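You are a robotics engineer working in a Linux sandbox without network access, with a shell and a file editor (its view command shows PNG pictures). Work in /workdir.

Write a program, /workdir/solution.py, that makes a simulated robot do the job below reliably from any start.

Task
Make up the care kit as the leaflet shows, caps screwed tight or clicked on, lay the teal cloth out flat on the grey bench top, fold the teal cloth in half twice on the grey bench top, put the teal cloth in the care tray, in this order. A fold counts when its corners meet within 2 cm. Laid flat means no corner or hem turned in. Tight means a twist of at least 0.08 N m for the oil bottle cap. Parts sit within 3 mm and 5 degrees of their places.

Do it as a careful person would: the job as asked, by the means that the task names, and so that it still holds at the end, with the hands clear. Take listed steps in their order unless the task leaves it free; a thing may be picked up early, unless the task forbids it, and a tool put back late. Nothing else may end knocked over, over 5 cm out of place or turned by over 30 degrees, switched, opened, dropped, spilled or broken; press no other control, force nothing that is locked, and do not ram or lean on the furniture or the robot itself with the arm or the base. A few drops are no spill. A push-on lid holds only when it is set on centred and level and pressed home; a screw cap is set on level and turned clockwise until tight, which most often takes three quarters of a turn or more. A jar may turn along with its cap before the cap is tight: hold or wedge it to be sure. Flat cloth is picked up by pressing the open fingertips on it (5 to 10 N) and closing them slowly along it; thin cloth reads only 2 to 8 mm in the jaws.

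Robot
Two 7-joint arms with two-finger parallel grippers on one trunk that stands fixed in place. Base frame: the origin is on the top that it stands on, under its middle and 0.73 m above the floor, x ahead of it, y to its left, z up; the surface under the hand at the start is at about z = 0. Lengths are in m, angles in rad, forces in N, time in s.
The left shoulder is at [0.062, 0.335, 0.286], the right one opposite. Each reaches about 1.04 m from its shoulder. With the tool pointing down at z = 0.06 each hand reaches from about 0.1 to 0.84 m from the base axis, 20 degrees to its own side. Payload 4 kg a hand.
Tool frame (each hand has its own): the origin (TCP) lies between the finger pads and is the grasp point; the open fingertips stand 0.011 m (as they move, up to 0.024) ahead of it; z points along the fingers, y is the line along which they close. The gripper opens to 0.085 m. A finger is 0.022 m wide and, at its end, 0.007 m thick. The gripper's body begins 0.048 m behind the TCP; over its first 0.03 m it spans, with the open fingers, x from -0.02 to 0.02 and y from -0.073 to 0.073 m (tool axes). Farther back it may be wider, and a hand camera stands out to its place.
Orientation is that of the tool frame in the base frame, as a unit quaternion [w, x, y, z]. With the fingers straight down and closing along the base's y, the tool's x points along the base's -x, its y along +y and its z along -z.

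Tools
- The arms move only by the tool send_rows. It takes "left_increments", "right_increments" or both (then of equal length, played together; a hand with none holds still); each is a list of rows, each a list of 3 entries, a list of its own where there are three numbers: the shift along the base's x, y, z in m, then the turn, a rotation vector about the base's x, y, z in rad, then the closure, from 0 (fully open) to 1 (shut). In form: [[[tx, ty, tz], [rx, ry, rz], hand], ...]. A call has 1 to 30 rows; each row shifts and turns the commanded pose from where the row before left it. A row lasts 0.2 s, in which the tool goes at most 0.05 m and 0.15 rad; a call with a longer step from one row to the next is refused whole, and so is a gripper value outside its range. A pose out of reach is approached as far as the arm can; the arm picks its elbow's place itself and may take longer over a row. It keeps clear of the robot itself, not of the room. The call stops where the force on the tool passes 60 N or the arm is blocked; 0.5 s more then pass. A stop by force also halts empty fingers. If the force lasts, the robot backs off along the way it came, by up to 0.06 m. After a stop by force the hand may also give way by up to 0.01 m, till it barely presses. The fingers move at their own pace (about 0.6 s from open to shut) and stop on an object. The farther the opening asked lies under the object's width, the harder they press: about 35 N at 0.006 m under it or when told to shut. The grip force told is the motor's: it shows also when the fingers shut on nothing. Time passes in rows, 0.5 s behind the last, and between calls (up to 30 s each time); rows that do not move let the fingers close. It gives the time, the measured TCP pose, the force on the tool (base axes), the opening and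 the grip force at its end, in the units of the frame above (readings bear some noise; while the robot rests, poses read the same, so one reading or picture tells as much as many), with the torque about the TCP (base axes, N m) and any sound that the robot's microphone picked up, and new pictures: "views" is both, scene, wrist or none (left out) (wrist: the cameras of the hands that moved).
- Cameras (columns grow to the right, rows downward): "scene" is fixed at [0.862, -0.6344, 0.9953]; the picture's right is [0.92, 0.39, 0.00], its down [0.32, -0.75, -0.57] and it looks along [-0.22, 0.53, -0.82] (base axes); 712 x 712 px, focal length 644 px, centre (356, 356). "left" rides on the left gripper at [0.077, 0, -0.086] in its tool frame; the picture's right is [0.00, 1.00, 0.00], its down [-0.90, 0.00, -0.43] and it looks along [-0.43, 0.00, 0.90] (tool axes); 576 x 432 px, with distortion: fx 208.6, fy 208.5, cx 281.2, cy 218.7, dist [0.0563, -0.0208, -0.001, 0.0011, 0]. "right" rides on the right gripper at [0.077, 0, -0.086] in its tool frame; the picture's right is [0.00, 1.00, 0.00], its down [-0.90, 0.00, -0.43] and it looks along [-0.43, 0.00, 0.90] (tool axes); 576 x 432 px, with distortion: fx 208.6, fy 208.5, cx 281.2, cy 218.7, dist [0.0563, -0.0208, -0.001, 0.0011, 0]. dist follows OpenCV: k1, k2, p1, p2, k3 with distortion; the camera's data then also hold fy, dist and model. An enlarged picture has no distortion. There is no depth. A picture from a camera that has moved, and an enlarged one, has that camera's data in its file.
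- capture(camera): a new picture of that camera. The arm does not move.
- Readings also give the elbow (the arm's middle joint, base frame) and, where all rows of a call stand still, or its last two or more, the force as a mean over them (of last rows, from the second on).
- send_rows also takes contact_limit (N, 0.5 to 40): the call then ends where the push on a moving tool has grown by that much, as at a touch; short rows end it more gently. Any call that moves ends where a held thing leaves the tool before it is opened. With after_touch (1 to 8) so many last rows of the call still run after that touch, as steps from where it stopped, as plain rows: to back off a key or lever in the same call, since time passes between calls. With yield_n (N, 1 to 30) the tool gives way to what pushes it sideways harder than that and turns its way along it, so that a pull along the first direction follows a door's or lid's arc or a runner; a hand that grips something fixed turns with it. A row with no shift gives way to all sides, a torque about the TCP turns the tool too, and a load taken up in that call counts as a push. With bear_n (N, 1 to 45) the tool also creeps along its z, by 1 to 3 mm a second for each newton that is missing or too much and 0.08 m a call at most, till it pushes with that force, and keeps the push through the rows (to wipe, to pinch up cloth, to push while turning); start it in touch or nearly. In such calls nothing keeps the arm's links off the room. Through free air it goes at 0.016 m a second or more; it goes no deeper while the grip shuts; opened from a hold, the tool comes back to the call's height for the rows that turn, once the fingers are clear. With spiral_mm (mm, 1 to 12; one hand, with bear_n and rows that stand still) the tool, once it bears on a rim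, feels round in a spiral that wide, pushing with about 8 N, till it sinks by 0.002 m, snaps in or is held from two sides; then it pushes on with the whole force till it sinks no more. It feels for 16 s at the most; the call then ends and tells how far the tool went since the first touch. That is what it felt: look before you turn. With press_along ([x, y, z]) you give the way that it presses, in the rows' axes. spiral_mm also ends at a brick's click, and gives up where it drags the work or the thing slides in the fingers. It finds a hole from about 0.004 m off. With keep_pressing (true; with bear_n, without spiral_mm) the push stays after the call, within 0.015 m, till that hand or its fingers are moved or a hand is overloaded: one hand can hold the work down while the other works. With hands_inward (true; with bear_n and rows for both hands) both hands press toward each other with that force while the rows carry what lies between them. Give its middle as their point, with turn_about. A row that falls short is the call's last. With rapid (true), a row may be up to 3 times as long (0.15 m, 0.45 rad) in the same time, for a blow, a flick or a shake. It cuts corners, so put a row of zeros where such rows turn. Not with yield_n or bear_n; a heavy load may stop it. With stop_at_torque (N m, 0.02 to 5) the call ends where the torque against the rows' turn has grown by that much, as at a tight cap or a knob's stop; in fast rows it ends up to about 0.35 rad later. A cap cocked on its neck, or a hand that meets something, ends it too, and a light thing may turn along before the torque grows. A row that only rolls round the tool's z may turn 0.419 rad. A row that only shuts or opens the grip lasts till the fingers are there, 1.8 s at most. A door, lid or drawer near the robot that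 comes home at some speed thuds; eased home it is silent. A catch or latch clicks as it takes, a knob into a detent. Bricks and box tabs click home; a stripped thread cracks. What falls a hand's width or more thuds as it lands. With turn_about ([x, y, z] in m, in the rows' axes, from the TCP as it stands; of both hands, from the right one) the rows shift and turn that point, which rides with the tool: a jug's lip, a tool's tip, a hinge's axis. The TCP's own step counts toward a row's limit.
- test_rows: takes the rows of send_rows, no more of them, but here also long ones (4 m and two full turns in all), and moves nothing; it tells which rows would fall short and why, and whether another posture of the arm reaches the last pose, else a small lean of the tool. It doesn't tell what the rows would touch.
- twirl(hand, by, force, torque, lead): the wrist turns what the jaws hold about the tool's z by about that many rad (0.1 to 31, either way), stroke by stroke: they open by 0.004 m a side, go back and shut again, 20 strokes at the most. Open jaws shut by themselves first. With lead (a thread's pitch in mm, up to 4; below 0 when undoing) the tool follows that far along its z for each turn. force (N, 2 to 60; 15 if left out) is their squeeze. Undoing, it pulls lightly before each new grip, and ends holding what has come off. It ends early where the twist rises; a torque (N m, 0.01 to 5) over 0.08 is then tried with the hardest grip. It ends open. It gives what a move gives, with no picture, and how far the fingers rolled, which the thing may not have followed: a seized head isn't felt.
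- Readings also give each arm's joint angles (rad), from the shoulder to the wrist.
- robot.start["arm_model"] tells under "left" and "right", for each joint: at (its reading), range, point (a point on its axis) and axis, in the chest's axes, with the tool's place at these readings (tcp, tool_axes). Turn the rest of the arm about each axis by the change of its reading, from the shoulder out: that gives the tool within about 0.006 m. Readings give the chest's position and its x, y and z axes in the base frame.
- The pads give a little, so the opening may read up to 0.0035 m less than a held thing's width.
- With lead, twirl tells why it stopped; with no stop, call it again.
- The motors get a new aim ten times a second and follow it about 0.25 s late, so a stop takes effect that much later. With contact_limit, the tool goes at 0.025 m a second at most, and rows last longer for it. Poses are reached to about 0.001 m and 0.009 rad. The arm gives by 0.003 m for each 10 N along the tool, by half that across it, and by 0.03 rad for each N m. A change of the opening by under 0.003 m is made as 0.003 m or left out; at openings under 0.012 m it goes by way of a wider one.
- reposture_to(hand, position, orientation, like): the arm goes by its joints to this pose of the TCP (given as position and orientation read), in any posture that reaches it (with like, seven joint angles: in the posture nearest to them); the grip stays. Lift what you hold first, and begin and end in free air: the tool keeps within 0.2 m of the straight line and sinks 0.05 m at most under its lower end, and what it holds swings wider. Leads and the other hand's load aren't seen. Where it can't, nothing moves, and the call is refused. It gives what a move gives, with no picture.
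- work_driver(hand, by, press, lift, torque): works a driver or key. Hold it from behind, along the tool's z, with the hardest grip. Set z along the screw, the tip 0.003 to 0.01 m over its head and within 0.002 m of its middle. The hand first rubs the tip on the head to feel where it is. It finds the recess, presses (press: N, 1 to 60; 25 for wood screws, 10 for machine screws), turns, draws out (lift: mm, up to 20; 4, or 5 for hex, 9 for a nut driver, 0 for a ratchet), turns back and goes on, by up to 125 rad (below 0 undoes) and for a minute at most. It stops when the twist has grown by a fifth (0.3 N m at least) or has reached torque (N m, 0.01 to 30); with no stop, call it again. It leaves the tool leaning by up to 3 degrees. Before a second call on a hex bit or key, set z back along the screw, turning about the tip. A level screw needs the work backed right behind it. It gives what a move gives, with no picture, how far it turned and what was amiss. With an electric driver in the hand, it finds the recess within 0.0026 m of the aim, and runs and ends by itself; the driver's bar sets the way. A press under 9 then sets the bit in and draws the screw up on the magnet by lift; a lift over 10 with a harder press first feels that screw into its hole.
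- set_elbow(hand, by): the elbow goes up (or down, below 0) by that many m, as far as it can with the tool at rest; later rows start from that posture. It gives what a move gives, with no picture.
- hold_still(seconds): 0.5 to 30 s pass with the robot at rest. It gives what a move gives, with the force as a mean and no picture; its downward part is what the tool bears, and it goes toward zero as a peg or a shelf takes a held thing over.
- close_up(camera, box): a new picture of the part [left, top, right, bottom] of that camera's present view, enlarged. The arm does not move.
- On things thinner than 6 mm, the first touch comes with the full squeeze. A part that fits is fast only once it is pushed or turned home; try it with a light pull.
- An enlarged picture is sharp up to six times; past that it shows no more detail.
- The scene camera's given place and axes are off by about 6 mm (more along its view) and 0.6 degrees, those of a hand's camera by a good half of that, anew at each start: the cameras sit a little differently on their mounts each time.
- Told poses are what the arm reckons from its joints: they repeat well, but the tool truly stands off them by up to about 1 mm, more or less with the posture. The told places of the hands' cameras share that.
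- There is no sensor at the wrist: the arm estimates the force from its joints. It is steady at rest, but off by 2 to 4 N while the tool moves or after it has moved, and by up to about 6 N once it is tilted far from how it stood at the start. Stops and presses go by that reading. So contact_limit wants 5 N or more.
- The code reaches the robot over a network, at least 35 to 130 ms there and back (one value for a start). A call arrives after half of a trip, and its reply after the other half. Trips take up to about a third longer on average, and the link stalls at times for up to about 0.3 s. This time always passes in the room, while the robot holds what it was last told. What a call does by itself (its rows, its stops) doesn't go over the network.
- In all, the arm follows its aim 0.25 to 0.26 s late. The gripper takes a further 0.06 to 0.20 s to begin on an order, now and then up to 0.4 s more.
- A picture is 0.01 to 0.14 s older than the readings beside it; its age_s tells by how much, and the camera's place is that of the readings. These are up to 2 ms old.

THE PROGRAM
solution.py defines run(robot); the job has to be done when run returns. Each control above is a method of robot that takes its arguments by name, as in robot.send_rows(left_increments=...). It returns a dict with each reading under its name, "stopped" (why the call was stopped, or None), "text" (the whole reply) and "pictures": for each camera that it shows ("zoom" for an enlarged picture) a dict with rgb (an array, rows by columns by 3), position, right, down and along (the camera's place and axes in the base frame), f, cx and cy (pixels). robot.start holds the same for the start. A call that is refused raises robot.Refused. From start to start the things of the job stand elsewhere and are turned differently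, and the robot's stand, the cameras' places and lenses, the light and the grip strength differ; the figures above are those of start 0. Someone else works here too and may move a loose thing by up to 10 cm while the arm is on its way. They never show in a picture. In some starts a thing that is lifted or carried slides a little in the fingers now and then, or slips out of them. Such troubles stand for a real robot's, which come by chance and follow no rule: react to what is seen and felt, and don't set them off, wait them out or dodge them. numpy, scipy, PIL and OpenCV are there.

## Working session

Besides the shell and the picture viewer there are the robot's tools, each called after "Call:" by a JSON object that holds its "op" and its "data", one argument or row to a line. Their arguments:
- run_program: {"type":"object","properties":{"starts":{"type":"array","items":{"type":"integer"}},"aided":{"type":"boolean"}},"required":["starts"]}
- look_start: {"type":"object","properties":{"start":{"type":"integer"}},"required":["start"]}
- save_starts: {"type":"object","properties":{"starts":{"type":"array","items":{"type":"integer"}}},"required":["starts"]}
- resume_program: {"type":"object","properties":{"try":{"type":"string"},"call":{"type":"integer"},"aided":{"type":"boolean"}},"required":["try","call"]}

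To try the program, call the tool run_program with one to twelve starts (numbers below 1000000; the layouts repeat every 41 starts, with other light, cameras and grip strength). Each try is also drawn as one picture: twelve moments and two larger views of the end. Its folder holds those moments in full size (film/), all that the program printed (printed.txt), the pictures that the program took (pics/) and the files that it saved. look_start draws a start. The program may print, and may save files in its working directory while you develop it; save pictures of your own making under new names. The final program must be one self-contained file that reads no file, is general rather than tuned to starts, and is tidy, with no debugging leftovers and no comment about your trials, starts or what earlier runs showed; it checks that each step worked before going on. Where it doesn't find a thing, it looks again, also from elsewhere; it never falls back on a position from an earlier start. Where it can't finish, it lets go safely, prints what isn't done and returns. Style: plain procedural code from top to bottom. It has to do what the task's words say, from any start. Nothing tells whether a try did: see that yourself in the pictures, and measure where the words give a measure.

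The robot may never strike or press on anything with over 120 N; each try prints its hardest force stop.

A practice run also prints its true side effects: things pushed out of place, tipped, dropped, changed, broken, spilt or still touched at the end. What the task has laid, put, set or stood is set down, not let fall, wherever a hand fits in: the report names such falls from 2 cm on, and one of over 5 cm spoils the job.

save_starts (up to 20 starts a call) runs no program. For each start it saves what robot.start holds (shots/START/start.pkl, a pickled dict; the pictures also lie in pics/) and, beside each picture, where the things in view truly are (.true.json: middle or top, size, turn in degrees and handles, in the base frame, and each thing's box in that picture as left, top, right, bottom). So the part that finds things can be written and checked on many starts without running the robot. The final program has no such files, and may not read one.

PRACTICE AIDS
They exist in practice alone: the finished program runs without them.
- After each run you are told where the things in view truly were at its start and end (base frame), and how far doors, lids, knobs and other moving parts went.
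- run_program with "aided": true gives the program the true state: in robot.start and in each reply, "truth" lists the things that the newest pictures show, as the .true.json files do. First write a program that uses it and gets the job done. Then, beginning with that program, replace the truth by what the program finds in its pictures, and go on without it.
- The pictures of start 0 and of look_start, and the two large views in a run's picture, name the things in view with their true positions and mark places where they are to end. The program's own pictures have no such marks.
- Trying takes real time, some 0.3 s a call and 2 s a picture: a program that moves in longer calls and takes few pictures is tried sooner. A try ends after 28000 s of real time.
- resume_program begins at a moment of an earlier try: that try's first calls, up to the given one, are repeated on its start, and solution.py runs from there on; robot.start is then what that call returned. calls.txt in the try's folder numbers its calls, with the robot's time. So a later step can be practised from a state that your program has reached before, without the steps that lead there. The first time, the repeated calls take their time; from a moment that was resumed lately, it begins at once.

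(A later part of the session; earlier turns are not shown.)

```bash
cd /workdir && cat src/a_core.py src/z_dev.py
```

```text
import itertools

import numpy as np
import cv2
from scipy import ndimage
from scipy.optimize import least_squares
from scipy.spatial.transform import Rotation

HANDS = ("left", "right")
EX, EY, EZ = np.eye(3)
OPEN = 0.085
SIDE_OF = {"left": 1, "right": -1}
S = {}


class Failed(Exception):
    """A step could not be done."""


# ---------------------------------------------------------------- geometry

def vec(*a):
    return np.array(a, float)


def norm(v):
    return float(np.linalg.norm(v))


def unit(v):
    return np.asarray(v, float) / max(norm(v), 1e-12)


def rot(v):
    return cv2.Rodrigues(np.array(v, float))[0]


def rotvec(R):
    return Rotation.from_matrix(R).as_rotvec()


def wrap(a):
    return (a + np.pi) % (2 * np.pi) - np.pi


def heading(a):
    return vec(np.cos(a), np.sin(a), 0)


def bearing(v):
    return float(np.arctan2(v[1], v[0]))


def at(p, z):
    return vec(p[0], p[1], z)


def frame(z, y):
    """Axes (as columns) with the given z and with y as near to the given one as can be."""
    z = unit(z)
    x = unit(np.cross(y, z))
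    return np.column_stack([x, np.cross(z, x), z])


def down(yaw, lean=0.0):
    """Tool pointing down, its camera looking along the heading yaw; lean swings the fingers that way."""
    return frame(-EZ * np.cos(lean) + heading(yaw) * np.sin(lean), heading(yaw + np.pi / 2))


def yaw_of(R):
    return bearing(R[:, 1]) - np.pi / 2


# ---------------------------------------------------------------- motion

def note(reply):
    """Keeps the readings of a reply, and what was heard."""
    S["heard"] += " ".join(line for line in reply.get("text", "").split("\n") if line.startswith("heard"))
    for h in HANDS:
        if h + "_position" in reply:
            w, x, y, z = reply[h + "_orientation"]
            S[h].update(p=vec(*reply[h + "_position"]), R=Rotation.from_quat([x, y, z, w]).as_matrix(),
                        gap=reply[h + "_finger_gap"], force=vec(*reply[h + "_contact_force"]),
                        q=vec(*reply[h + "_joint angles"]), squeeze=reply[h + "_grip_force"])
    return reply


def resync(h):
    """Takes the measured pose as the commanded one."""
    S[h].update(aim=S[h]["p"].copy(), aim_R=S[h]["R"].copy())


def begin(robot):
    S.update(robot=robot, first=robot.start, left={}, right={}, scene={}, things={}, placed=[], held=None, heard="")
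    note(robot.start)
    for h in HANDS:
        S[h]["grip"] = closure(S[h]["gap"])
        resync(h)


def closure(gap):
    return float(np.clip(1 - gap / OPEN, 0, 1))


def reach_of_tips(gap):
    """How far the fingertips stand ahead of the TCP."""
    return 0.024 - 0.013 * (gap / OPEN) ** 2.6


def shoulder(h):
    return vec(0.06, 0.33 * SIDE_OF[h], 0.286)


def turn_between(h, p0, R0, roll, p1, R1):
    """Splits a turn into a swing of the tool's z and a roll round it that the last wrist joint allows."""
    axis = np.cross(R0[:, 2], R1[:, 2])
    swing = unit(axis) * np.arctan2(norm(axis), R0[:, 2] @ R1[:, 2])
    twist = float(rotvec((rot(swing) @ R0).T @ R1)[2])
    swept = wrap(bearing(p1 - 0.31 * R1[:, 2] - shoulder(h)) - bearing(p0 - 0.31 * R0[:, 2] - shoulder(h)))
    ends = [(roll + SIDE_OF[h] * (t + swept), t) for t in (twist, twist - 2 * np.pi, twist + 2 * np.pi)]
    end, twist = min(ends, key=lambda e: 20 * max(0, abs(e[0]) - 3.0) + abs(e[1]))
    return swing, twist, end


def roll_along(h, poses):
    """The largest angle of the last wrist joint, and all its turning, on a way through these poses."""
    p, R, roll = S[h]["aim"], S[h]["aim_R"], S[h]["q"][6]
    most, turns = 0.0, []
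    for p1, R1 in poses:
        _, twist, roll = turn_between(h, p, R, roll, p1, R1)
        p, R, most = p1, R1, max(most, abs(roll))
        turns.append(abs(twist))
    return most, turns


def arm_span(h, p, R):
    """From the shoulder to the wrist."""
    return norm(p - 0.31 * R[:, 2] - shoulder(h))


def leaned(h, p, R, axis=None, span=0.69):
    """The axes R, leaned no more than it takes to reach p with a bent elbow."""
    if axis is None:
        axis = unit(np.cross(p - shoulder(h), EZ))
    options = [rot(axis * a) @ R for a in sorted(np.radians(np.arange(-40, 41, 2)), key=abs)]
    return min(options, key=lambda option: max(arm_span(h, p, option), span))


def rows_for(legs, coarse=False):
    """Poses for legs such as {"left": (position, axes, gap), "speed": m a second}; None keeps what is."""
    hands = [h for h in HANDS if any(h in leg for leg in legs)]
    state = {h: [S[h]["aim"], S[h]["aim_R"], S[h]["grip"], S[h]["q"][6]] for h in hands}
    poses = {h: [] for h in hands}
    for leg in legs:
        parts, n = {}, leg.get("rows", 1)
        for h in hands:
            p0, R0, g0, roll = state[h]
            p1, R1, gap = (tuple(leg.get(h, ())) + (None,) * 3)[:3]
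            p1, R1 = (p0 if p1 is None else vec(*p1)), (R0 if R1 is None else R1)
            g1 = g0 if gap is None else closure(gap)
            swing, twist, roll = turn_between(h, p0, R0, roll, p1, R1)
            n = max(n, norm(p1 - p0) / (0.2 * leg.get("speed", 0.24)), np.hypot(norm(swing), twist) / 0.147)
            parts[h], state[h] = (p0, p1, R0, swing, twist, g0, g1), [p1, R1, g1, roll]
        n = int(np.ceil(min(n / 6, 4) if coarse else n - 1e-6))
        for h, (p0, p1, R0, swing, twist, g0, g1) in parts.items():
            for t in np.arange(1, n + 1) / n:
                g = g0 + t * (g1 - g0) if leg.get("ease") else g1
                poses[h].append((p0 + t * (p1 - p0), rot(t * swing) @ R0 @ rot(EZ * t * twist), g))
    return poses


def increments(poses):
    rows = {}
    for h, path in poses.items():
        before = [(S[h]["aim"], S[h]["aim_R"], 0)] + path
        rows[h + "_increments"] = [[(p - p0).tolist(), rotvec(R @ R0.T).tolist(), float(np.clip(g, 0, 1))]
                                   for (p0, R0, _), (p, R, g) in zip(before, path)]
    return rows


def reachable(*legs):
    try:
        text = S["robot"].test_rows(**increments(rows_for(legs, coarse=True)))["text"]
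    except S["robot"].Refused as refusal:
        text = "fall short " + str(refusal)
    trace("test", text)
    return "fall short" not in text


def miss(h):
    """How far the hand is from its commanded pose, a turn counting as the way it makes 0.15 m off."""
    return max(norm(S[h]["p"] - S[h]["aim"]), 0.15 * norm(rotvec(S[h]["R"] @ S[h]["aim_R"].T)))


def move(*legs, **options):
    """Plays the legs one after the other; gives the last reply, with "done" if nothing stopped them."""
    poses = rows_for(legs)
    count = len(next(iter(poses.values())))
    for first in range(0, count, 30):
        part = {h: path[first:first + 30] for h, path in poses.items()}
        reply = note(S["robot"].send_rows(**increments(part), **options))
        for h, path in part.items():
            S[h].update(zip(("aim", "aim_R", "grip"), path[-1]))
        if not reply["stopped"] and "bear_n" not in options and max(map(miss, part)) > 0.003:
            reply = note(S["robot"].send_rows(**increments({h: path[-1:] for h, path in part.items()})))
        reply["done"] = not reply["stopped"] and ("bear_n" in options or max(map(miss, part)) < 0.014)
        trace("move", reply, poses)
        for h in part:
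            if reply["stopped"] or "bear_n" in options or (miss(h) > 0.002 and norm(S[h]["force"]) < 8):
                resync(h)
        if not reply["done"]:
            break
    return reply


def done(reply):
    return reply["done"]


def go(h, p=None, R=None, gap=None, speed=0.24, **options):
    return move({h: (p, R, gap), "speed": speed}, **options)


# ---------------------------------------------------------------- pictures

def view_of(camera, pic):
    """A picture with its camera's place, corrected by what is known of the mount."""
    v = dict(rgb=pic["rgb"], camera=camera, f=pic["f"], fy=pic.get("fy", pic["f"]), cx=pic["cx"], cy=pic["cy"],
             dist=pic.get("dist"), told_p=vec(*pic["position"]),
             told_R=Rotation.from_matrix(np.column_stack([pic["right"], pic["down"], pic["along"]])).as_matrix())
    if camera in HANDS:
        v.update(tcp=S[camera]["p"].copy(), tool=S[camera]["R"].copy(), gap=S[camera]["gap"])
    return mounted(v, S[camera].get("mount", np.zeros(6)))


def mounted(v, mount):
    return dict(v, p=v["told_p"] + v["told_R"] @ mount[:3], R=v["told_R"] @ rot(mount[3:]))


def project(v, points):
    q = (np.asarray(points, float) - v["p"]) @ v["R"]
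    z = np.maximum(q[..., 2], 1e-3)
    x, y = q[..., 0] / z, q[..., 1] / z
    if v["dist"] is not None:
        k1, k2, p1, p2, _ = v["dist"]
        r2 = np.minimum(x * x + y * y, 3.0)
        s = 1 + k1 * r2 + k2 * r2 * r2
        x, y = x * s + 2 * p1 * x * y + p2 * (r2 + 2 * x * x), y * s + p1 * (r2 + 2 * y * y) + 2 * p2 * x * y
    return np.stack([v["f"] * x + v["cx"] - 0.5, v["fy"] * y + v["cy"] - 0.5], -1)


def ray(v, pixel):
    return unit(v["R"] @ vec((pixel[0] + 0.5 - v["cx"]) / v["f"], (pixel[1] + 0.5 - v["cy"]) / v["fy"], 1))


def camera_now(camera):
    """The camera's whole view as it stands now, without a picture."""
    first = S["first"]
    v = view_of(camera, first["pictures"][camera])
    if camera in HANDS:
        w, x, y, z = first[camera + "_orientation"]
        turn = S[camera]["R"] @ Rotation.from_quat([x, y, z, w]).as_matrix().T
        v["told_p"] = S[camera]["p"] + turn @ (v["told_p"] - vec(*first[camera + "_position"]))
        v["told_R"] = turn @ v["told_R"]
    return mounted(v, np.zeros(6))


def snap(camera, centre, radius, height=None):
    """An enlarged picture of a ball round centre, or of a drum of that half height."""
    v = camera_now(camera)
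    if height is None:
        across = frame(centre - v["p"], v["R"][:, 1])
        rim = [centre + radius * across @ heading(a) for a in np.arange(12) * np.pi / 6]
    else:
        rim = [centre + radius * heading(a) + EZ * z for a in np.arange(12) * np.pi / 6 for z in (-height, height)]
    uv = project(v, rim)
    size = vec(v["rgb"].shape[1], v["rgb"].shape[0])
    low, high = np.clip(uv.min(0), 0, size), np.clip(uv.max(0), 0, size)
    half = np.minimum(np.maximum((high - low) / 2, size / 12), size / 2)
    middle = np.clip((low + high) / 2, half, size - half)
    box = [int(round(b)) for b in (*(middle - half), *(middle + half))]
    reply = note(S["robot"].close_up(camera=camera, box=box))
    v = view_of(camera, reply["pictures"]["zoom"])
    trace("snap", reply, v)
    return v


def hand_for_eye(h, eye, R):
    """Where the TCP has to be for the hand's camera to be at eye."""
    return vec(*eye) - R @ vec(0.077, 0, -0.086)


def plan_view(v, centre, half, z=0.0, pitch=0.001, image=None):
    """The picture redrawn on the level z: rows run along x, columns along y. Also gives what was in view."""
    n = int(round(2 * half / pitch))
    steps = (np.arange(n) + 0.5) * pitch - half
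    x, y = np.meshgrid(centre[0] + steps, centre[1] + steps, indexing="ij")
    uv = project(v, np.stack([x, y, np.full_like(x, z)], -1)).astype(np.float32)
    image = v["rgb"] if image is None else image
    seen = cv2.remap(np.ones(image.shape[:2], np.uint8), uv[..., 0], uv[..., 1], cv2.INTER_NEAREST) > 0
    return cv2.remap(image, uv[..., 0], uv[..., 1], cv2.INTER_LINEAR), seen

# ---- development helpers
import time, pickle, os
from PIL import Image
T0=time.time(); CNT=[0]; TRUTH={}
def fmt(x):
    if isinstance(x,np.ndarray): return str(np.round(x,4).tolist())
    if isinstance(x,(float,np.floating)): return str(round(float(x),4))
    if isinstance(x,(list,tuple)): return '('+' '.join(fmt(y) for y in x)+')'
    if isinstance(x,dict): return '{'+' '.join(str(k)+':'+fmt(y) for k,y in x.items())+'}'
    return str(x)
def log(*a):
    with open('log.txt','a') as f: f.write(' '.join(fmt(x) for x in a)+'\n')
def keep_truth(reply):
    for t in reply.get('truth') or []:
        TRUTH[t['name']+(' top' if 'top' in t and t['name']=='care tray' else '')]=t
def trace(kind,*a):
    if kind=='move':
        reply,poses=a; off={h:miss(h)>0.014 for h in poses}
        keep_truth(reply); S['clock']=reply['clock']
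        extra=reply['text'].split('chest axes')[1].split('\n',1)[1:]
        log('  mv t=%.1f w=%d'%(reply['clock'],time.time()-T0),*[(h[0],len(poses[h]),S[h]['p'],'e',np.round(1000*(S[h]['p']-S[h]['aim']),1),'gap',S[h]['gap'],S[h]['squeeze'],'F',S[h]['force'],'q7',S[h]['q'][6],'OFF' if off[h] else '') for h in poses],*[e[:400].replace('\n',' ') for e in extra if not e.startswith('stops so far') or reply['stopped']])
    elif kind=='snap':
        reply,v=a
        keep_truth(reply)
        CNT[0]+=1; v['id']=CNT[0]
        ok,buf=cv2.imencode('.png',v['rgb'][...,::-1]); open('v%03d.png'%CNT[0],'wb').write(buf.tobytes())
        pickle.dump(dict({k:x for k,x in v.items() if k!='rgb'},truth=dict(TRUTH)),open('v%03d.pkl'%CNT[0],'wb'))
        log('  snap',CNT[0],v['camera'])
    elif kind=='test':
        if 'every row' not in a[0]: log('  test',a[0][:330].replace('\n',' '))
    elif kind=='found':
        n=a[0]; t=TRUTH.get(TN[n])
        if n not in S['things']: log('NOTFOUND',*a)
        else:
            c,R=S['things'][n]
            log('found',n,a[1],middle_of(n,c,R),'tilt %.1f yaw %.0f'%(np.degrees(np.arccos(min(1,R[2,2]))),np.degrees(bearing(R[:,0]))),*(('err',np.round(1000*(middle_of(n,c,R)-t['centre']),1),t['tilt'],t['yaw']) if t else ()))
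    elif kind=='survey':
        log('SURVEY t=%d'%(time.time()-T0),[(n,np.round(np.array(off_seat(n))*(1000,1000,57),1)) for n in S['placed'][-1:] if n in S['things']])
    elif kind=='stage':
        snap('scene',a[1],a[2]); C=np.array(TRUTH['teal cloth']['own_corners']) if 'teal cloth' in TRUTH else None
        if C is not None: log('STAGE',a[0],CNT[0],np.round(1000*C).astype(int).tolist(),np.round(1000*np.sort([norm(C[i]-C[j]) for i in range(4) for j in range(i)])).astype(int).tolist())
    elif kind=='img':
        Image.fromarray(a[1]).save('d%03d_%s.png'%(CNT[0],a[0]))
    else: log(kind,*a)
IDS={(0.4754, 0.432, 0.3127): 0, (0.3919, 0.5143, 0.3505): 1, (0.4647, 0.5045, 0.2773): 2, (0.3949, 0.3744, 0.3131): 3, (0.4372, 0.4503, 0.3449): 4, (0.4168, 0.3496, 0.292): 5, (0.4627, 0.4927, 0.2627): 6, (0.4794, 0.5658, 0.2987): 7, (0.442, 0.4768, 0.2466): 8, (0.4069, 0.477, 0.3294): 9, (0.4994, 0.4907, 0.326): 10, (0.4241, 0.5352, 0.335): 11, (0.4317, 0.4536, 0.2793): 12, (0.516, 0.4579, 0.2992): 13, (0.4185, 0.4665, 0.3023): 14, (0.4406, 0.4909, 0.2819): 15, (0.4945, 0.5117, 0.2654): 16, (0.4664, 0.5258, 0.2838): 17, (0.2601, 0.7613, 0.2477): 18, (0.4245, 0.4613, 0.2662): 19, (0.4976, 0.4952, 0.251): 20, (0.4447, 0.4432, 0.2562): 21, (0.3929, 0.427, 0.3225): 22, (0.4583, 0.5027, 0.334): 23, (0.4159, 0.4688, 0.2643): 24, (0.4575, 0.5974, 0.2679): 25, (0.4112, 0.4731, 0.278): 26, (0.3949, 0.4362, 0.3239): 27, (0.4059, 0.4524, 0.288): 28, (0.3978, 0.3708, 0.3398): 29}
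def start_id(): return IDS.get(tuple(S["robot"].start["left_position"]),-1)

def dev_begin(robot):
    if 'left_position' not in robot.start or 'right_position' not in robot.start: robot.start.update(robot.hold_still(seconds=0.5))
    begin(robot); keep_truth(robot.start); S['sid']=start_id()
    if not all(c in (robot.start.get('pictures') or {}) for c in ('left','right','scene')):
        pics={}
        for c in ('left','right','scene'):
            r=note(robot.capture(camera=c)); pics[c]=r['pictures'][c]; keep_truth(r)
        S['first']=dict(note(robot.hold_still(seconds=0.5)),pictures=pics)
    for h in HANDS:
        if S[h]['gap']<0.012: S[h]['grip']=1.0
class Enough(Exception): pass
def show(P,marks=(),text=''):
    v=S['dbg']; centre=at(P.mean(0),0); centre=free_middle() if centre[1]<0.15 else centre; half=0.24
    img,_=plan_view(v,centre,half,0.003); img=np.clip(img*(130/max(np.median(img[img>0]),1)),0,255).astype(np.uint8)
    def px(k): q=((vec(*k[:2])-centre[:2]+half)*1000).astype(int); return int(q[1]),int(q[0])
    t=TRUTH.get('teal cloth'); text='%d %s A%.2f'%(S['sid'],text,spread(P))
    for q in P[::6]: cv2.circle(img,px(q),1,(255,255,255),-1)
    if t:
        for i,k in enumerate(t['own_corners']):
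            cv2.circle(img,px(k),4,(255,0,0),2); cv2.putText(img,'%d'%i,(px(k)[0]+5,px(k)[1]),0,0.8,(255,255,0),2)
        C=np.array(t['own_corners']); d=np.sort([norm(C[i]-C[j]) for i in range(4) for j in range(i)])
        log('TRUTH',text,t['lies_open'],t['top_z'],'pairs',np.round(1000*d),t['own_corners']); text+=' o%.2f'%(t['lies_open'])
    for m in marks: cv2.circle(img,px(m),9,(255,255,255),3)
    img=np.ascontiguousarray(img[20:460]); cv2.putText(img,text,(3,435),0,0.9,(255,255,255),2)
    S['shown']=S.get('shown',0)+1
    trace('img','%02d_plan'%S['shown'],img)
    if (S.get('clock',0)>S.get('until',1e9) or time.time()-T0>S.get('wall',1e9)) and text.split()[1] in ('ends','hem','scr','one'): raise Enough()
def drawn(v,name,c,R):
    img=v['rgb'].copy(); P,n=edges_of(name)(c,R,v)
    for u in project(v,c+P@R.T):
        if in_picture(v,u): img[int(round(u[1])),int(round(u[0]))]=(0,255,0)
    return img
TN={OIL:'worktop oil bottle',SOAP:'wood soap bottle',TIN:'beeswax tin',OIL_CAP:'oil bottle cap',SOAP_CAP:'soap bottle cap',LID:'beeswax tin lid'}

def run_no():
    import re
    m=re.findall(r'(\d\d\d)_',os.getcwd()); return int(m[-1]) if m else -1
```

```bash
cd /workdir && cat src/c_cloth.py
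```

```text
# ---------------------------------------------------------------- seeing the cloth

CLOTH = 0.293
EDGE = 0.73


def free_middle():
    """The middle of the bench between the leaflet, the front edge and the tray."""
    c, R = S["tray"]
    return vec(0.548, min(-0.03, (c + np.vstack(TRAY_PIECES) @ R.T)[:, 1].min() - 0.19), 0)


def outline(v, centre, z):
    """The cloth's outline, counterclockwise with a point every millimetre."""
    mask, _ = plan_view(v, centre, 0.45, z, image=tinted(v, "cloth"))
    mask = cv2.morphologyEx((mask > 0.5).astype(np.uint8), cv2.MORPH_CLOSE, np.ones((5, 5), np.uint8))
    contours, _ = cv2.findContours(mask, cv2.RETR_EXTERNAL, cv2.CHAIN_APPROX_NONE)
    if not contours or max(map(cv2.contourArea, contours)) < 3000:
        return None
    P = (max(contours, key=cv2.contourArea)[:, 0, ::-1] + 0.5) * 0.001 - 0.45 + centre[:2]
    P = ndimage.gaussian_filter1d(P if spread(P) > 0 else P[::-1], 1.2, axis=0, mode="wrap")
    way = np.r_[0, np.cumsum(np.linalg.norm(np.roll(P, -1, 0) - P, axis=1))]
    steps = np.arange(0, way[-1], 0.001)
    S["dbg"] = v
    return np.column_stack([np.interp(steps, way[:-1], P[:, 0]), np.interp(steps, way[:-1], P[:, 1]), 0 * steps])


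def spread(P):
    """The share of the open cloth's area that an outline encloses."""
    return float(np.sum(P[:, 0] * np.roll(P[:, 1], -1) - P[:, 1] * np.roll(P[:, 0], -1))) / 2 / CLOTH ** 2


def part_hands():
    """Takes each hand to its own side, one at a time; by the joints where the straight way is barred."""
    for h in ("right", "left", "right"):
        if not done(go(h, vec(0.45, 0.45 * SIDE_OF[h], 0.33), down(-np.pi))):
            by_joints(h)


def look_at_cloth(centre=None, z=0.003):
    """The outline from above; looks again from elsewhere while the cloth is not wholly in view."""
    centre = free_middle() if centre is None else centre
    for shift in (0.25, -0.15, 0.4, 0):
        p = hand_for_eye("left", at(centre + 0.05 * EX, 0.43), down(-np.pi))
        legs = ({h: (at(S[h]["p"], max(S[h]["p"][2], 0.2)), None, OPEN) for h in HANDS},
                {"left": (p, leaned("left", p, down(-np.pi), span=0.7)), "right": (vec(0.42, -0.45, 0.28), down(-np.pi))})
        if not done(move(*legs)):
            part_hands()
            move(legs[1])
        v = snap("left", centre, 0.29, 0.0)
        P = outline(v, centre, z)
        if P is not None and in_picture(v, project(v, P), 6).all():
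            return P
        centre = free_middle() + shift * EY if P is None else P.mean(0)
    raise Failed("the cloth was not found")


def turning(P, reach):
    before, after = P - np.roll(P, reach, 0), np.roll(P, -reach, 0) - P
    return np.arctan2(np.cross(before, after)[:, 2], (before * after).sum(1))


def vertices(P):
    turn = turning(P, 10) + turning(P, 22)
    return np.flatnonzero((turn == ndimage.maximum_filter1d(turn, 31, mode="wrap")) & (turn > 1.1))


def inward(P, i):
    return unit(unit(P[i - 40] - P[i]) + unit(P[(i + 40) % len(P)] - P[i]))


def four_sides(P):
    """Fits four straight sides to an outline. Gives their corners, counterclockwise, and how far it strays from them."""
    u = heading(np.radians(cv2.minAreaRect((P[:, :2] * 1000).astype(np.float32))[2]))
    w = np.cross(EZ, u)
    ends = [int(np.argmax(P @ d)) for d in (u + w, w - u, -u - w, u - w)]
    normals, offsets = [], []
    for i, j in zip(ends, ends[1:] + ends[:1]):
        side = P[(i + np.arange((j - i) % len(P) + 2)) % len(P), :2]
        dx, dy, x, y = cv2.fitLine((1000 * side).astype(np.float32), cv2.DIST_L1, 0, 0.01, 0.01)[:, 0]
        normal = vec(dy, -dx) * np.sign(vec(dx, dy) @ (side[-1] - side[0]))
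        normals.append(normal)
        offsets.append(normal @ vec(x, y) / 1000)
    normals, offsets = np.array(normals), np.array(offsets)
    K = np.array([at(np.linalg.lstsq(normals[[k - 1, k]], offsets[[k - 1, k]], rcond=None)[0], 0) for k in range(4)])
    return K, float(abs((P[:, :2] @ normals.T - offsets).max(1)).max())


def sides_of(K):
    return np.linalg.norm(np.roll(K, -1, 0) - K, axis=1)


def lies_flat(P, slack):
    """Whether the outline has the open cloth's sides and corners, but for so much."""
    K, stray = four_sides(P)
    cut = np.linalg.norm(P[:, None] - K, axis=2).min(0)
    trace("FLAT", slack, spread(P), sides_of(K), cut, stray)
    return sides_of(K).min() > CLOTH - 0.004 - slack and cut.max() < 0.75 * slack and stray < 0.003 + 0.5 * slack


def lies_folded(P, length, width):
    """Whether the outline is a clean oblong of this size: a layer that lies askew would stick out of it."""
    K, stray = four_sides(P)
    over = np.sort(sides_of(K)) - (width, width, length, length)
    trace("FOLDED", spread(P), over, stray, np.linalg.norm(P[:, None] - K, axis=2).min(0))
    return -0.014 < over.min() and over.max() < 0.013 and stray < 0.009


def hems(P, trailing):
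    """Scored pairs of the outline's vertices, the likeliest ends of a hem first: sharp, square, a hem apart and trailing."""
    found, corners = [], vertices(P)
    sharp, skew = np.minimum(turning(P, 8), 1.4), abs(turning(P, 20) - 1.5)
    behind = ((P @ trailing).max() - P @ trailing) / np.ptp(P @ trailing)
    for i, j in itertools.permutations(corners, 2):
        run = (i + np.arange((j - i) % len(P) + 1)) % len(P)
        if 0.13 < norm(P[j] - P[i]) < CLOTH + 0.015 and len(run) < 420:
            bulge = np.ptp(P[run] @ np.cross(EZ, unit(P[j] - P[i])))
            passed = sum(max(0, sharp[k] - 0.8) for k in corners if k in run[1:-1])
            score = 1.9 * sharp[[i, j]].min() - 0.8 * skew[[i, j]].sum() - 1.4 * behind[[i, j]].min() - 17 * bulge
            found.append((score - 0.01 * abs(len(run) - 1000 * CLOTH) - 0.4 * passed, i, j))
    return [hem for hem in sorted(found, reverse=True) if hem[0] > -1.5]


def well_on(P, p, step, closing, bite):
    """Steps on from p till both fingertips stand on the cloth; gives that place and the line to close along."""
    contour = (1000 * P[:, :2]).astype(np.float32)

    def depth(q):
        fingers = [1000 * (q + side * closing * (bite / 2 + 0.0035))[:2] for side in (-1, 1)]
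        return min(7, *(cv2.pointPolygonTest(contour, tuple(finger), True) for finger in fingers))
    return max((p + t * step for t in np.arange(0, 0.055, 0.001)), key=depth), closing


# ---------------------------------------------------------------- handling the cloth

def tips(h):
    return S[h]["p"] + reach_of_tips(S[h]["gap"]) * S[h]["R"][:, 2]


def holds(h):
    return 0.0006 < S[h]["gap"] < 0.02


def yaw_range(h, p):
    """The yaws that the last wrist joint allows at p, with some room."""
    middle = bearing(p - shoulder(h)) - np.pi * SIDE_OF[h]
    return middle - 2.72, middle + 2.72


def tips_at(h, p, yaw, gap=0.0, lean=0 * EZ, level=True):
    """The pose with the fingertips at p, leaned as asked and as the reach needs; level keeps the fingers at one height."""
    R = rot(lean) @ down(np.clip(yaw, *yaw_range(h, p)))
    R = leaned(h, p + 0.02 * EZ, R, R[:, 1] if level else None, 0.675)
    return p + EZ * 0.011 * abs(R[2, 0]) - reach_of_tips(gap) * R[:, 2], R, gap


def easy_yaw(h, p, closing, turn=0.0, later=None, outward=0 * EZ):
    """Of the two yaws that close the fingers along a line, the one that suits the wrist now and after a turn."""
    def cost(yaw):
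        over = [abs(a - np.clip(a, *yaw_range(h, q))) for a, q in ((yaw, p), (yaw + turn, p if later is None else later))]
        return 2 * over[0] + over[1] + heading(yaw) @ outward
    return min(bearing(closing) + np.pi * np.arange(-3.5, 4), key=cost)


def making_way(h, out, yaw, splay=0.0):
    """A lean round the closing line that splays a hand from its fellow, and takes the nearer one out of the other arm's way."""
    across = heading(yaw + np.pi / 2)
    return across * ((np.cross(EZ, out) * splay - 0.3 * SIDE_OF[h] * EX * min(out[0], 0) ** 2) @ across)


def fits(poses):
    """Whether hands in these poses are over the bench, in reach and clear of the things and of each other."""
    points = [p + 0.005 * EZ + hand_points(gap) @ R.T for p, R, gap in poses.values()]
    if len(points) == 2 and np.linalg.norm(points[0][:, None] - points[1], axis=2).min() < 0.02:
        return False
    if max(hand[:12, 0].max() for hand in points) > EDGE + 0.01:
        return False
    return room(np.vstack(points), ["bench"]) > 0.006 and all(arm_span(h, p, R) < 0.695 for h, (p, R, _) in poses.items())


def arms_apart(poses):
    """How far, seen from above, either wrist keeps from the other arm."""
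    wrists = {h: p - 0.31 * R[:, 2] for h, (p, R, _) in poses.items()}
    return min(np.linalg.norm((np.linspace(shoulder(h), wrists[h], 40) - wrists[other])[:, :2], axis=1).min()
               for h, other in (HANDS, HANDS[::-1]))


def way_onto(poses):
    """Legs that turn the hands while they are high and well apart, and then set them down."""
    return [{h: (p + vec(0, 0.08 * SIDE_OF[h], 0.17), R, gap) for h, (p, R, gap) in poses.items()},
            {h: (p + 0.07 * EZ, R, gap) for h, (p, R, gap) in poses.items()}, poses]


def lift_off(hands):
    move({h: (S[h]["p"] + 0.08 * EZ,) for h in hands}, {h: (S[h]["p"] + vec(0, 0.05 * SIDE_OF[h], 0.19),) for h in hands})


def unpinch(slides, gap):
    """Opens the fingers while they press and slide, so that they smooth the pleats out, and lifts off."""
    move({**{h: () for h in slides}, "rows": 2},
         {**{h: (S[h]["p"] + slide, None, gap) for h, slide in slides.items()}, "rows": round(gap / 0.008), "ease": True},
         {"rows": 1}, bear_n=5)
    lift_off(slides)


def pinch(poses, slides, force=7):
    """Presses the open fingers on the cloth, shuts them slowly as the hands slide, and lets go unless each then holds."""
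    if not done(move(*way_onto(poses))):
        return False
    bite = max(gap for _, _, gap in poses.values())
    steps = [{h: (p + slides[h] * (1 - gap / bite), None, gap) for h, (p, _, _) in poses.items()}
             for gap in (*np.linspace(bite, 0.015, round(bite / 0.006 - 1.5)), 0)]
    move({"rows": 3}, *steps, {"rows": 2}, bear_n=force)
    pressed = {h: (S[h]["p"] + 0.002 * EZ,) for h in poses}
    move({h: (S[h]["p"] + 0.014 * EZ,) for h in poses}, {"rows": 1})
    trace("GAPS", [S[h]["gap"] for h in poses], [S[h]["force"] for h in poses], bite, force)
    if all(map(holds, poses)):
        return True
    move(pressed)
    unpinch({h: -slide for h, slide in slides.items()}, bite)
    return False


def laying(way, end, length, run_up=0.056):
    """A way to lay so much hanging cloth down, and the pinches' path for it as points and speeds."""
    steps = ((length + run_up, length + 0.026, 0.12), (length - 0.03 + run_up / 2, length - 0.029, 0.24),
             (0.045 + run_up / 7, 0.042, 0.18), (0.013, 0.012, 0.14) if length < 0.2 else (-0.002, 0.026, 0.14), (0, 0, 0.05))
    return way, [(end - back * way + z * EZ, speed) for back, z, speed in steps]


def scraping(y):
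    """As laying, but the trailing hem is drawn over the bench's front edge, which turns its curled corners out."""
    steps = ((-0.08, 0.29, 0.15), (0.035, 0.29, 0.12), (0.035, 0.205, 0.12), (-0.11, 0.186, 0.2), (-0.175, 0.123, 0.2),
             (-0.21, 0.045, 0.2), (-0.317, 0.03, 0.14), (-0.315, 0.004, 0.05))
    return -EX, [(vec(EDGE + x, y, z), speed) for x, z, speed in steps]


def grip_pose(stroke, h, p, turn=0.0, gap=0.0, level=True):
    yaw = stroke["yaws"][h] + turn
    lean = making_way(h, SIDE_OF[h] * heading(stroke["line"] + turn), yaw, stroke["splay"])
    return tips_at(h, p, yaw, gap, lean + stroke["tilt"] * np.cross(EZ, rot(EZ * turn) @ stroke["closings"][h]), level)


def abreast(stroke, middle, share=1.0, speed=0.18):
    """A leg that brings the two pinches either side of middle, with a share of the stroke's turn made."""
    turn, level = share * stroke["turn"], share == 0 or middle[2] < 0.04 and stroke["presses"]
    half = heading(stroke["line"] + turn) * stroke["span"] / 2
    return {"speed": speed, **{h: grip_pose(stroke, h, middle + side * half, turn, 0.0, level) for h, side in SIDE_OF.items()}}


def plan_stroke(holds_on, goals, bite, z=0.003, sided=False, presses=False, tilt=0.0):
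    """Plans to pinch the cloth with both hands and lay it down elsewhere, the pinched edge leading.

    holds_on: choices of two grips, each a point and the line to close along, and of the side that is to lead.
    goals: choices of the way to lay it, with the path. sided: the inner fingers stay put as the outer ones close.
    presses: the fingers are to press as they open again. tilt: the outer fingers stand lower, beside the cloth.
    """
    strokes = []
    for (grips, outer), order, (way, path) in itertools.product(holds_on, (1, -1), goals):
        ends, closings = zip(*grips[::order])
        line, span = np.pi / 2 + wrap(bearing(ends[0] - ends[1]) - np.pi / 2), norm(ends[0] - ends[1])
        outer = heading(line + np.pi / 2) * np.sign(outer @ heading(line + np.pi / 2))
        turn = wrap(bearing(way) - bearing(outer))
        if max(abs(line - np.pi / 2), abs(line + turn - np.pi / 2)) > 2.05:
            continue
        stroke = dict(line=line, turn=turn, way=way, path=path, bite=bite, presses=presses, tilt=tilt,
                      splay=0.09 * (span < 0.17), closings={}, yaws={}, poses={})
        for h, p, closing in zip(HANDS, ends, closings):
            out = SIDE_OF[h] * heading(line)
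            later = path[-1][0] + rot(EZ * turn) @ out * span / 2
            stroke["closings"][h] = -closing if closing @ out < -0.3 else closing
            stroke["yaws"][h] = easy_yaw(h, p, closing, turn, later, out * (4 if stroke["splay"] else 0.1))
            stroke["poses"][h] = grip_pose(stroke, h, p + z * EZ, gap=bite)
        gathered = sum(abs(closing @ heading(line)) for closing in closings) * bite / 2
        share = sided * min(1, max(span - 0.156, 0.002) / (gathered + 1e-6))
        stroke["slides"] = {h: -share * closing * bite / 2 for h, closing in stroke["closings"].items()}
        stroke.update(start=(sum(ends) + sum(stroke["slides"].values())) / 2, gathered=gathered,
                      span=max(span - gathered, min(span, 0.157)) - 0.004)
        lean, apart = max(np.arccos(-R[2, 2]) for _, R, _ in stroke["poses"].values()), arms_apart(stroke["poses"])
        if lean < 0.45 and apart > 0.095 and fits(stroke["poses"]):
            strokes.append((abs(turn) + 3 * lean + 0.5 * abs(line + turn - np.pi / 2) + 20 * max(0, 0.15 - apart), stroke))
    for cost, stroke in sorted(strokes, key=lambda s: s[0]):
        marks = [abreast(stroke, at(p, max(p[2], 0.055))) for p, _ in (stroke["path"][1], stroke["path"][-1])]
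        if reachable(*way_onto(stroke["poses"]), abreast(stroke, at(stroke["start"], 0.15), 0), *marks):
            trace("STROKE", cost, np.degrees([stroke["line"], stroke["turn"], *stroke["yaws"].values()]).round(), stroke["span"], stroke["way"], len(stroke["path"]))
            return stroke
    if strokes:
        trace("NOSTROKE", len(strokes))
    return None


def pull_taut(stroke, limit):
    """Draws the hands slowly apart, up to a span or till the cloth is taut, and leaves it just so."""
    for _ in range(4):
        span = norm(tips("left") - tips("right"))
        if span > limit - 0.004 or not all(map(holds, HANDS)):
            break
        before = S["right"]["force"][1] - S["left"]["force"][1]
        rows = int((limit - span) / 0.004) + 1
        move({**{h: (S[h]["p"] + side * EY * (limit - span) / 2,) for h, side in SIDE_OF.items()}, "rows": rows}, contact_limit=3.5)
        if S["right"]["force"][1] - S["left"]["force"][1] > max(before + 2, 3):
            span = norm(tips("left") - tips("right")) - 0.008
            break
    trace("SPAN", stroke["span"], limit, span, S["left"]["force"], S["right"]["force"])
    stroke["span"] = span


def put_down(stroke, back):
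    """Ends a stroke that went wrong, where it began or where it was to end, with both hands empty."""
    trace("PUTDOWN", back)
    middle = (tips("left") + tips("right")) / 2
    if back or middle[2] < 0.17 and norm((middle - stroke["start"])[:2]) < 0.015:
        legs = [abreast(stroke, at(stroke["start"], z), 0) for z in (max(middle[2], 0.15 * back), 0.012)]
    else:
        legs = [abreast(stroke, stroke["path"][-1][0] + 0.012 * EZ)]
    any(done(move(*legs)) for _ in range(3))
    move({h: (None, None, stroke["bite"]) for h in HANDS})
    lift_off(HANDS)


def lift_and_lay(stroke, limit=0.0, over=0.0):
    """Lifts what is pinched, widens it up to a limit and lays it along the stroke's path; tells whether that went through."""
    start, (first, speed), (end, _) = stroke["start"], stroke["path"][0], stroke["path"][-1]
    midway = at(end + 0.55 * (first - end), first[2] + over)
    legs = [abreast(stroke, at(start, z), 0, 0.15) for z in (0.03, min(midway[2], 0.15))]
    legs += [abreast(stroke, at(start + t * (midway - start), midway[2]), t) for t in (0.33, 0.67, 1)]
    if done(move(*legs)) and all(map(holds, HANDS)):
        if limit > stroke["span"]:
            pull_taut(stroke, limit)
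        if done(move(abreast(stroke, first, 1, speed), {"rows": 3})) and all(map(holds, HANDS)):
            trace("stage", "hang", at(first, first[2] / 2), first[2] / 2 + 0.1)
            if done(move(*[abreast(stroke, p, 1, speed) for p, speed in stroke["path"][1:]])):
                S["trailing"] = -stroke["way"]
                trace("stage", "laid", end - 0.08 * stroke["way"], 0.2)
                return True
    put_down(stroke, over > 0)
    return False


# ---------------------------------------------------------------- opening, folding and stowing the cloth

def smooth_out(P):
    """Presses on two corners at a time and draws them apart, as long as a side or a diagonal is short."""
    tried = []
    for _ in range(6):
        K = four_sides(P)[0]
        C = P[np.linalg.norm(P[:, None] - K, axis=2).argmin(0)]
        if not lies_flat(P, 0.036) or np.linalg.norm(C - K, axis=1).max() > 0.012:
            break
        pulls = [(CLOTH - norm(C[k] - C[k - 1]), k, k - 1) for k in range(4)]
        pulls += [((norm(K[k + 1] - K[k - 1]) - norm(K[k] - K[k + 2])) / 2, k, k + 2) for k in (0, 1)]
        for short, i, j in sorted(pulls, reverse=True):
            mark = np.r_[K[i] + K[j], abs(K[i] - K[j]), 0.3 * np.sign(np.prod((K[i] - K[j])[:2])) * (j - i == 2)]
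            if short < 0.006:
                return P
            if sum(norm(mark - other) < 0.1 for other in tried) > (short > 0.012):
                continue
            tried.append(mark)
            poses, outs = smoothing_poses(*(C[k] + 0.02 * unit(K.mean(0) - K[k]) for k in (i, j)))
            trace("SMOOTH", short, i, j, bool(poses))
            if poses and done(move(*way_onto(poses))):
                pull = min(short, 0.03) / 2 + 0.004 * (j - i != 2)
                move({"rows": 2}, {**{h: (S[h]["p"] + out * pull,) for h, out in outs.items()}, "speed": 0.025}, bear_n=5)
                lift_off(HANDS)
                P = look_at_cloth()
                show(P, [], "smoothed")
                break
        else:
            break
    return P


def smoothing_poses(a, b):
    """Shut fingers on two points, and for each hand the way out from the other."""
    for ends in sorted(((a, b), (b, a)), key=lambda ends: (ends[1] - ends[0]) @ vec(-0.3 * np.sign(a[1] + b[1]), 1, 0)):
        outs = {h: side * unit(ends[0] - ends[1]) for h, side in SIDE_OF.items()}
        yaws = {h: easy_yaw(h, p, outs[h]) for h, p in zip(HANDS, ends)}
        poses = {h: tips_at(h, p + 0.003 * EZ, yaws[h], 0.0, making_way(h, outs[h], yaws[h])) for h, p in zip(HANDS, ends)}
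        if outs["left"][1] > -0.45 and arms_apart(poses) > 0.095 and fits(poses) and reachable(*way_onto(poses)):
            return poses, outs
    return None, None


def by_one_hand(P, attempt):
    """Hangs the cloth from one of the points that stick out farthest, and draws it out on the free bench."""
    points = sorted(vertices(P), key=lambda k: -norm(P[k] - P.mean(0)) + 0.3 * P[k, 1] + 0.03 * np.sin(attempt * k))
    for k, h in itertools.product([*points, *range(0, len(P), 50)], HANDS[::-1]):
        p, closing = well_on(P, P[k], inward(P, k), inward(P, k), 0.052)
        poses = {h: tips_at(h, at(p, 0.003 + 0.008 * in_compartment(p)), easy_yaw(h, p, closing), 0.052)}
        if fits(poses):
            break
    else:
        raise Failed("there is no way to take the cloth")
    show(P, [p], "one")
    if h == "right":
        go("left", vec(0.4, 0.55, 0.33))
    if pinch(poses, {h: 0 * EZ}):
        middle, yaw = free_middle() - 0.02 * EX, yaw_of(S[h]["R"])
        yaw = easy_yaw(h, p, S[h]["R"][:, 1], outward=-9 * heading(yaw))
        first, last = (0.17, -0.24) if h == "right" else (-0.2, 0.12)
        move({h: (at(S[h]["p"], 0.25),), "speed": 0.18},
             {h: tips_at(h, middle + vec(0, first, 0.38), yaw, level=False), "speed": 0.18},
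             {h: tips_at(h, middle + vec(0, last, 0.015), yaw, level=False), "speed": 0.18})
        go(h, gap=0.04)
        lift_off([h])
        S["trailing"] = -SIDE_OF[h] * EY


def by_the_ends(P, bite):
    """Grips on the far ends of a heap. One keeps well beside the corner there, so that the two flaps hang unequal."""
    few = np.arange(0, len(P), 4)
    far = np.linalg.norm(P[few, None] - P[few], axis=2)
    i, j = sorted(few[list(np.unravel_index(np.argmax(far), far.shape))], key=lambda k: P[k] @ S["trailing"])
    tip = np.argmax(turning(P, 8) * (np.linalg.norm(P - P[j], axis=1) < 0.08))
    beside = np.argmax(np.linalg.norm(P - P[i], axis=1) * (np.linalg.norm(P - P[tip], axis=1) > 0.07))
    head = well_on(P, P[i], inward(P, i), -inward(P, i), bite)
    goals = [laying(way, free_middle() + 0.098 * way + vec(0, -0.04, 0.004), 0.262, 0.046) for way in (EX, -EX)]
    for k in (beside, j) if turning(P, 8)[tip] > 0.95 else (j,):
        along = unit(P[(k + 20) % len(P)] - P[k - 20])
        into = np.cross(EZ, along)
        for closing in (along, -into) if turning(P, 20)[k] < 0.8 else (-into, along):
            grips = [head, well_on(P, P[k] + 0.015 * into, into, closing, bite)]
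            yield [(grips, side * np.cross(P[k] - P[i], EZ)) for side in (1, -1)], goals


def by_a_hem(P, bite, skip):
    """Grips on the ends of the likeliest hems, best closing along the hem and laid over the bench's edge."""
    middle, found, options = free_middle(), hems(P, S["trailing"])[:4], []
    goals = (scraping(middle[1]), 0), (laying(EX, middle + vec(0.133, 0, 0.004), 0.262), 0.4 if spread(P) > 0.7 else 0.1)
    for rank, (score, i, j) in enumerate(found):
        u = unit(P[j] - P[i])
        w = np.cross(EZ, u)
        ends = [((well_on(P, P[k] + 0.015 * w, d, -d, bite), 0), (well_on(P, P[k] + 0.015 * d, w, -w, bite), 0.25))
                for k, d in ((i, u), (j, -u))]
        for choice in itertools.product(*ends, goals):
            (a, b, goal), costs = zip(*choice)
            options.append((sum(costs) - score + 9 * (rank < skip % len(found)), [([a, b], -w)], [goal]))
    return [option[1:] for option in sorted(options, key=lambda option: option[0])]


def open_cloth():
    """Lifts and lays the cloth by its likeliest hem till it lies flat; gives its outline then."""
    heaped, best, stale, misses = True, 0.0, 0, 0
    for attempt in range(28):
        P = look_at_cloth()
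        if lies_flat(P, 0.036):
            show(P, [], "near")
            P = smooth_out(P)
            if lies_flat(P, 0.008 + 0.001 * min(stale, 3) + 0.001 * max(0, stale - 7)):
                return P
        area = spread(P)
        if not misses:
            best, stale = (area, 0) if area > best + 0.06 else (best, stale + 1)
        heaped = heaped and area < 0.45 or area < 0.25
        bite = 0.052 if heaped else 0.04 + 0.006 * min(misses, 2)
        choices = by_the_ends(P, bite) if heaped else by_a_hem(P, bite, misses // 2)
        strokes = (plan_stroke(*choice, bite, sided=True, presses=True) for choice in choices)
        stroke = None if stale > 1 + 2 * (best > 0.7) and area < 0.68 or misses > 3 else next(filter(None, strokes), None)
        if not stroke:
            by_one_hand(P, attempt)
            heaped, best, stale, misses = True, 0.0, 0, 0
            continue
        show(P, [p for p, _, _ in stroke["poses"].values()], "ends" if heaped else "hem" if stroke["way"][0] > 0 else "scr")
        if not pinch(stroke["poses"], stroke["slides"]):
            misses += 1
            continue
        limit = CLOTH - 0.03 - 1.75 * stroke["gathered"] if area > 0.7 else 0.3
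        stroke["span"] = max(min(0.155, stroke["span"]), min(stroke["span"], limit))
        if lift_and_lay(stroke, limit):
            unpinch({h: rot(EZ * stroke["turn"]) @ d * (bite / 2 + 0.006) for h, d in stroke["closings"].items()}, bite)
        heaped, misses = False, 0
    raise Failed("the cloth would not lie flat")
```

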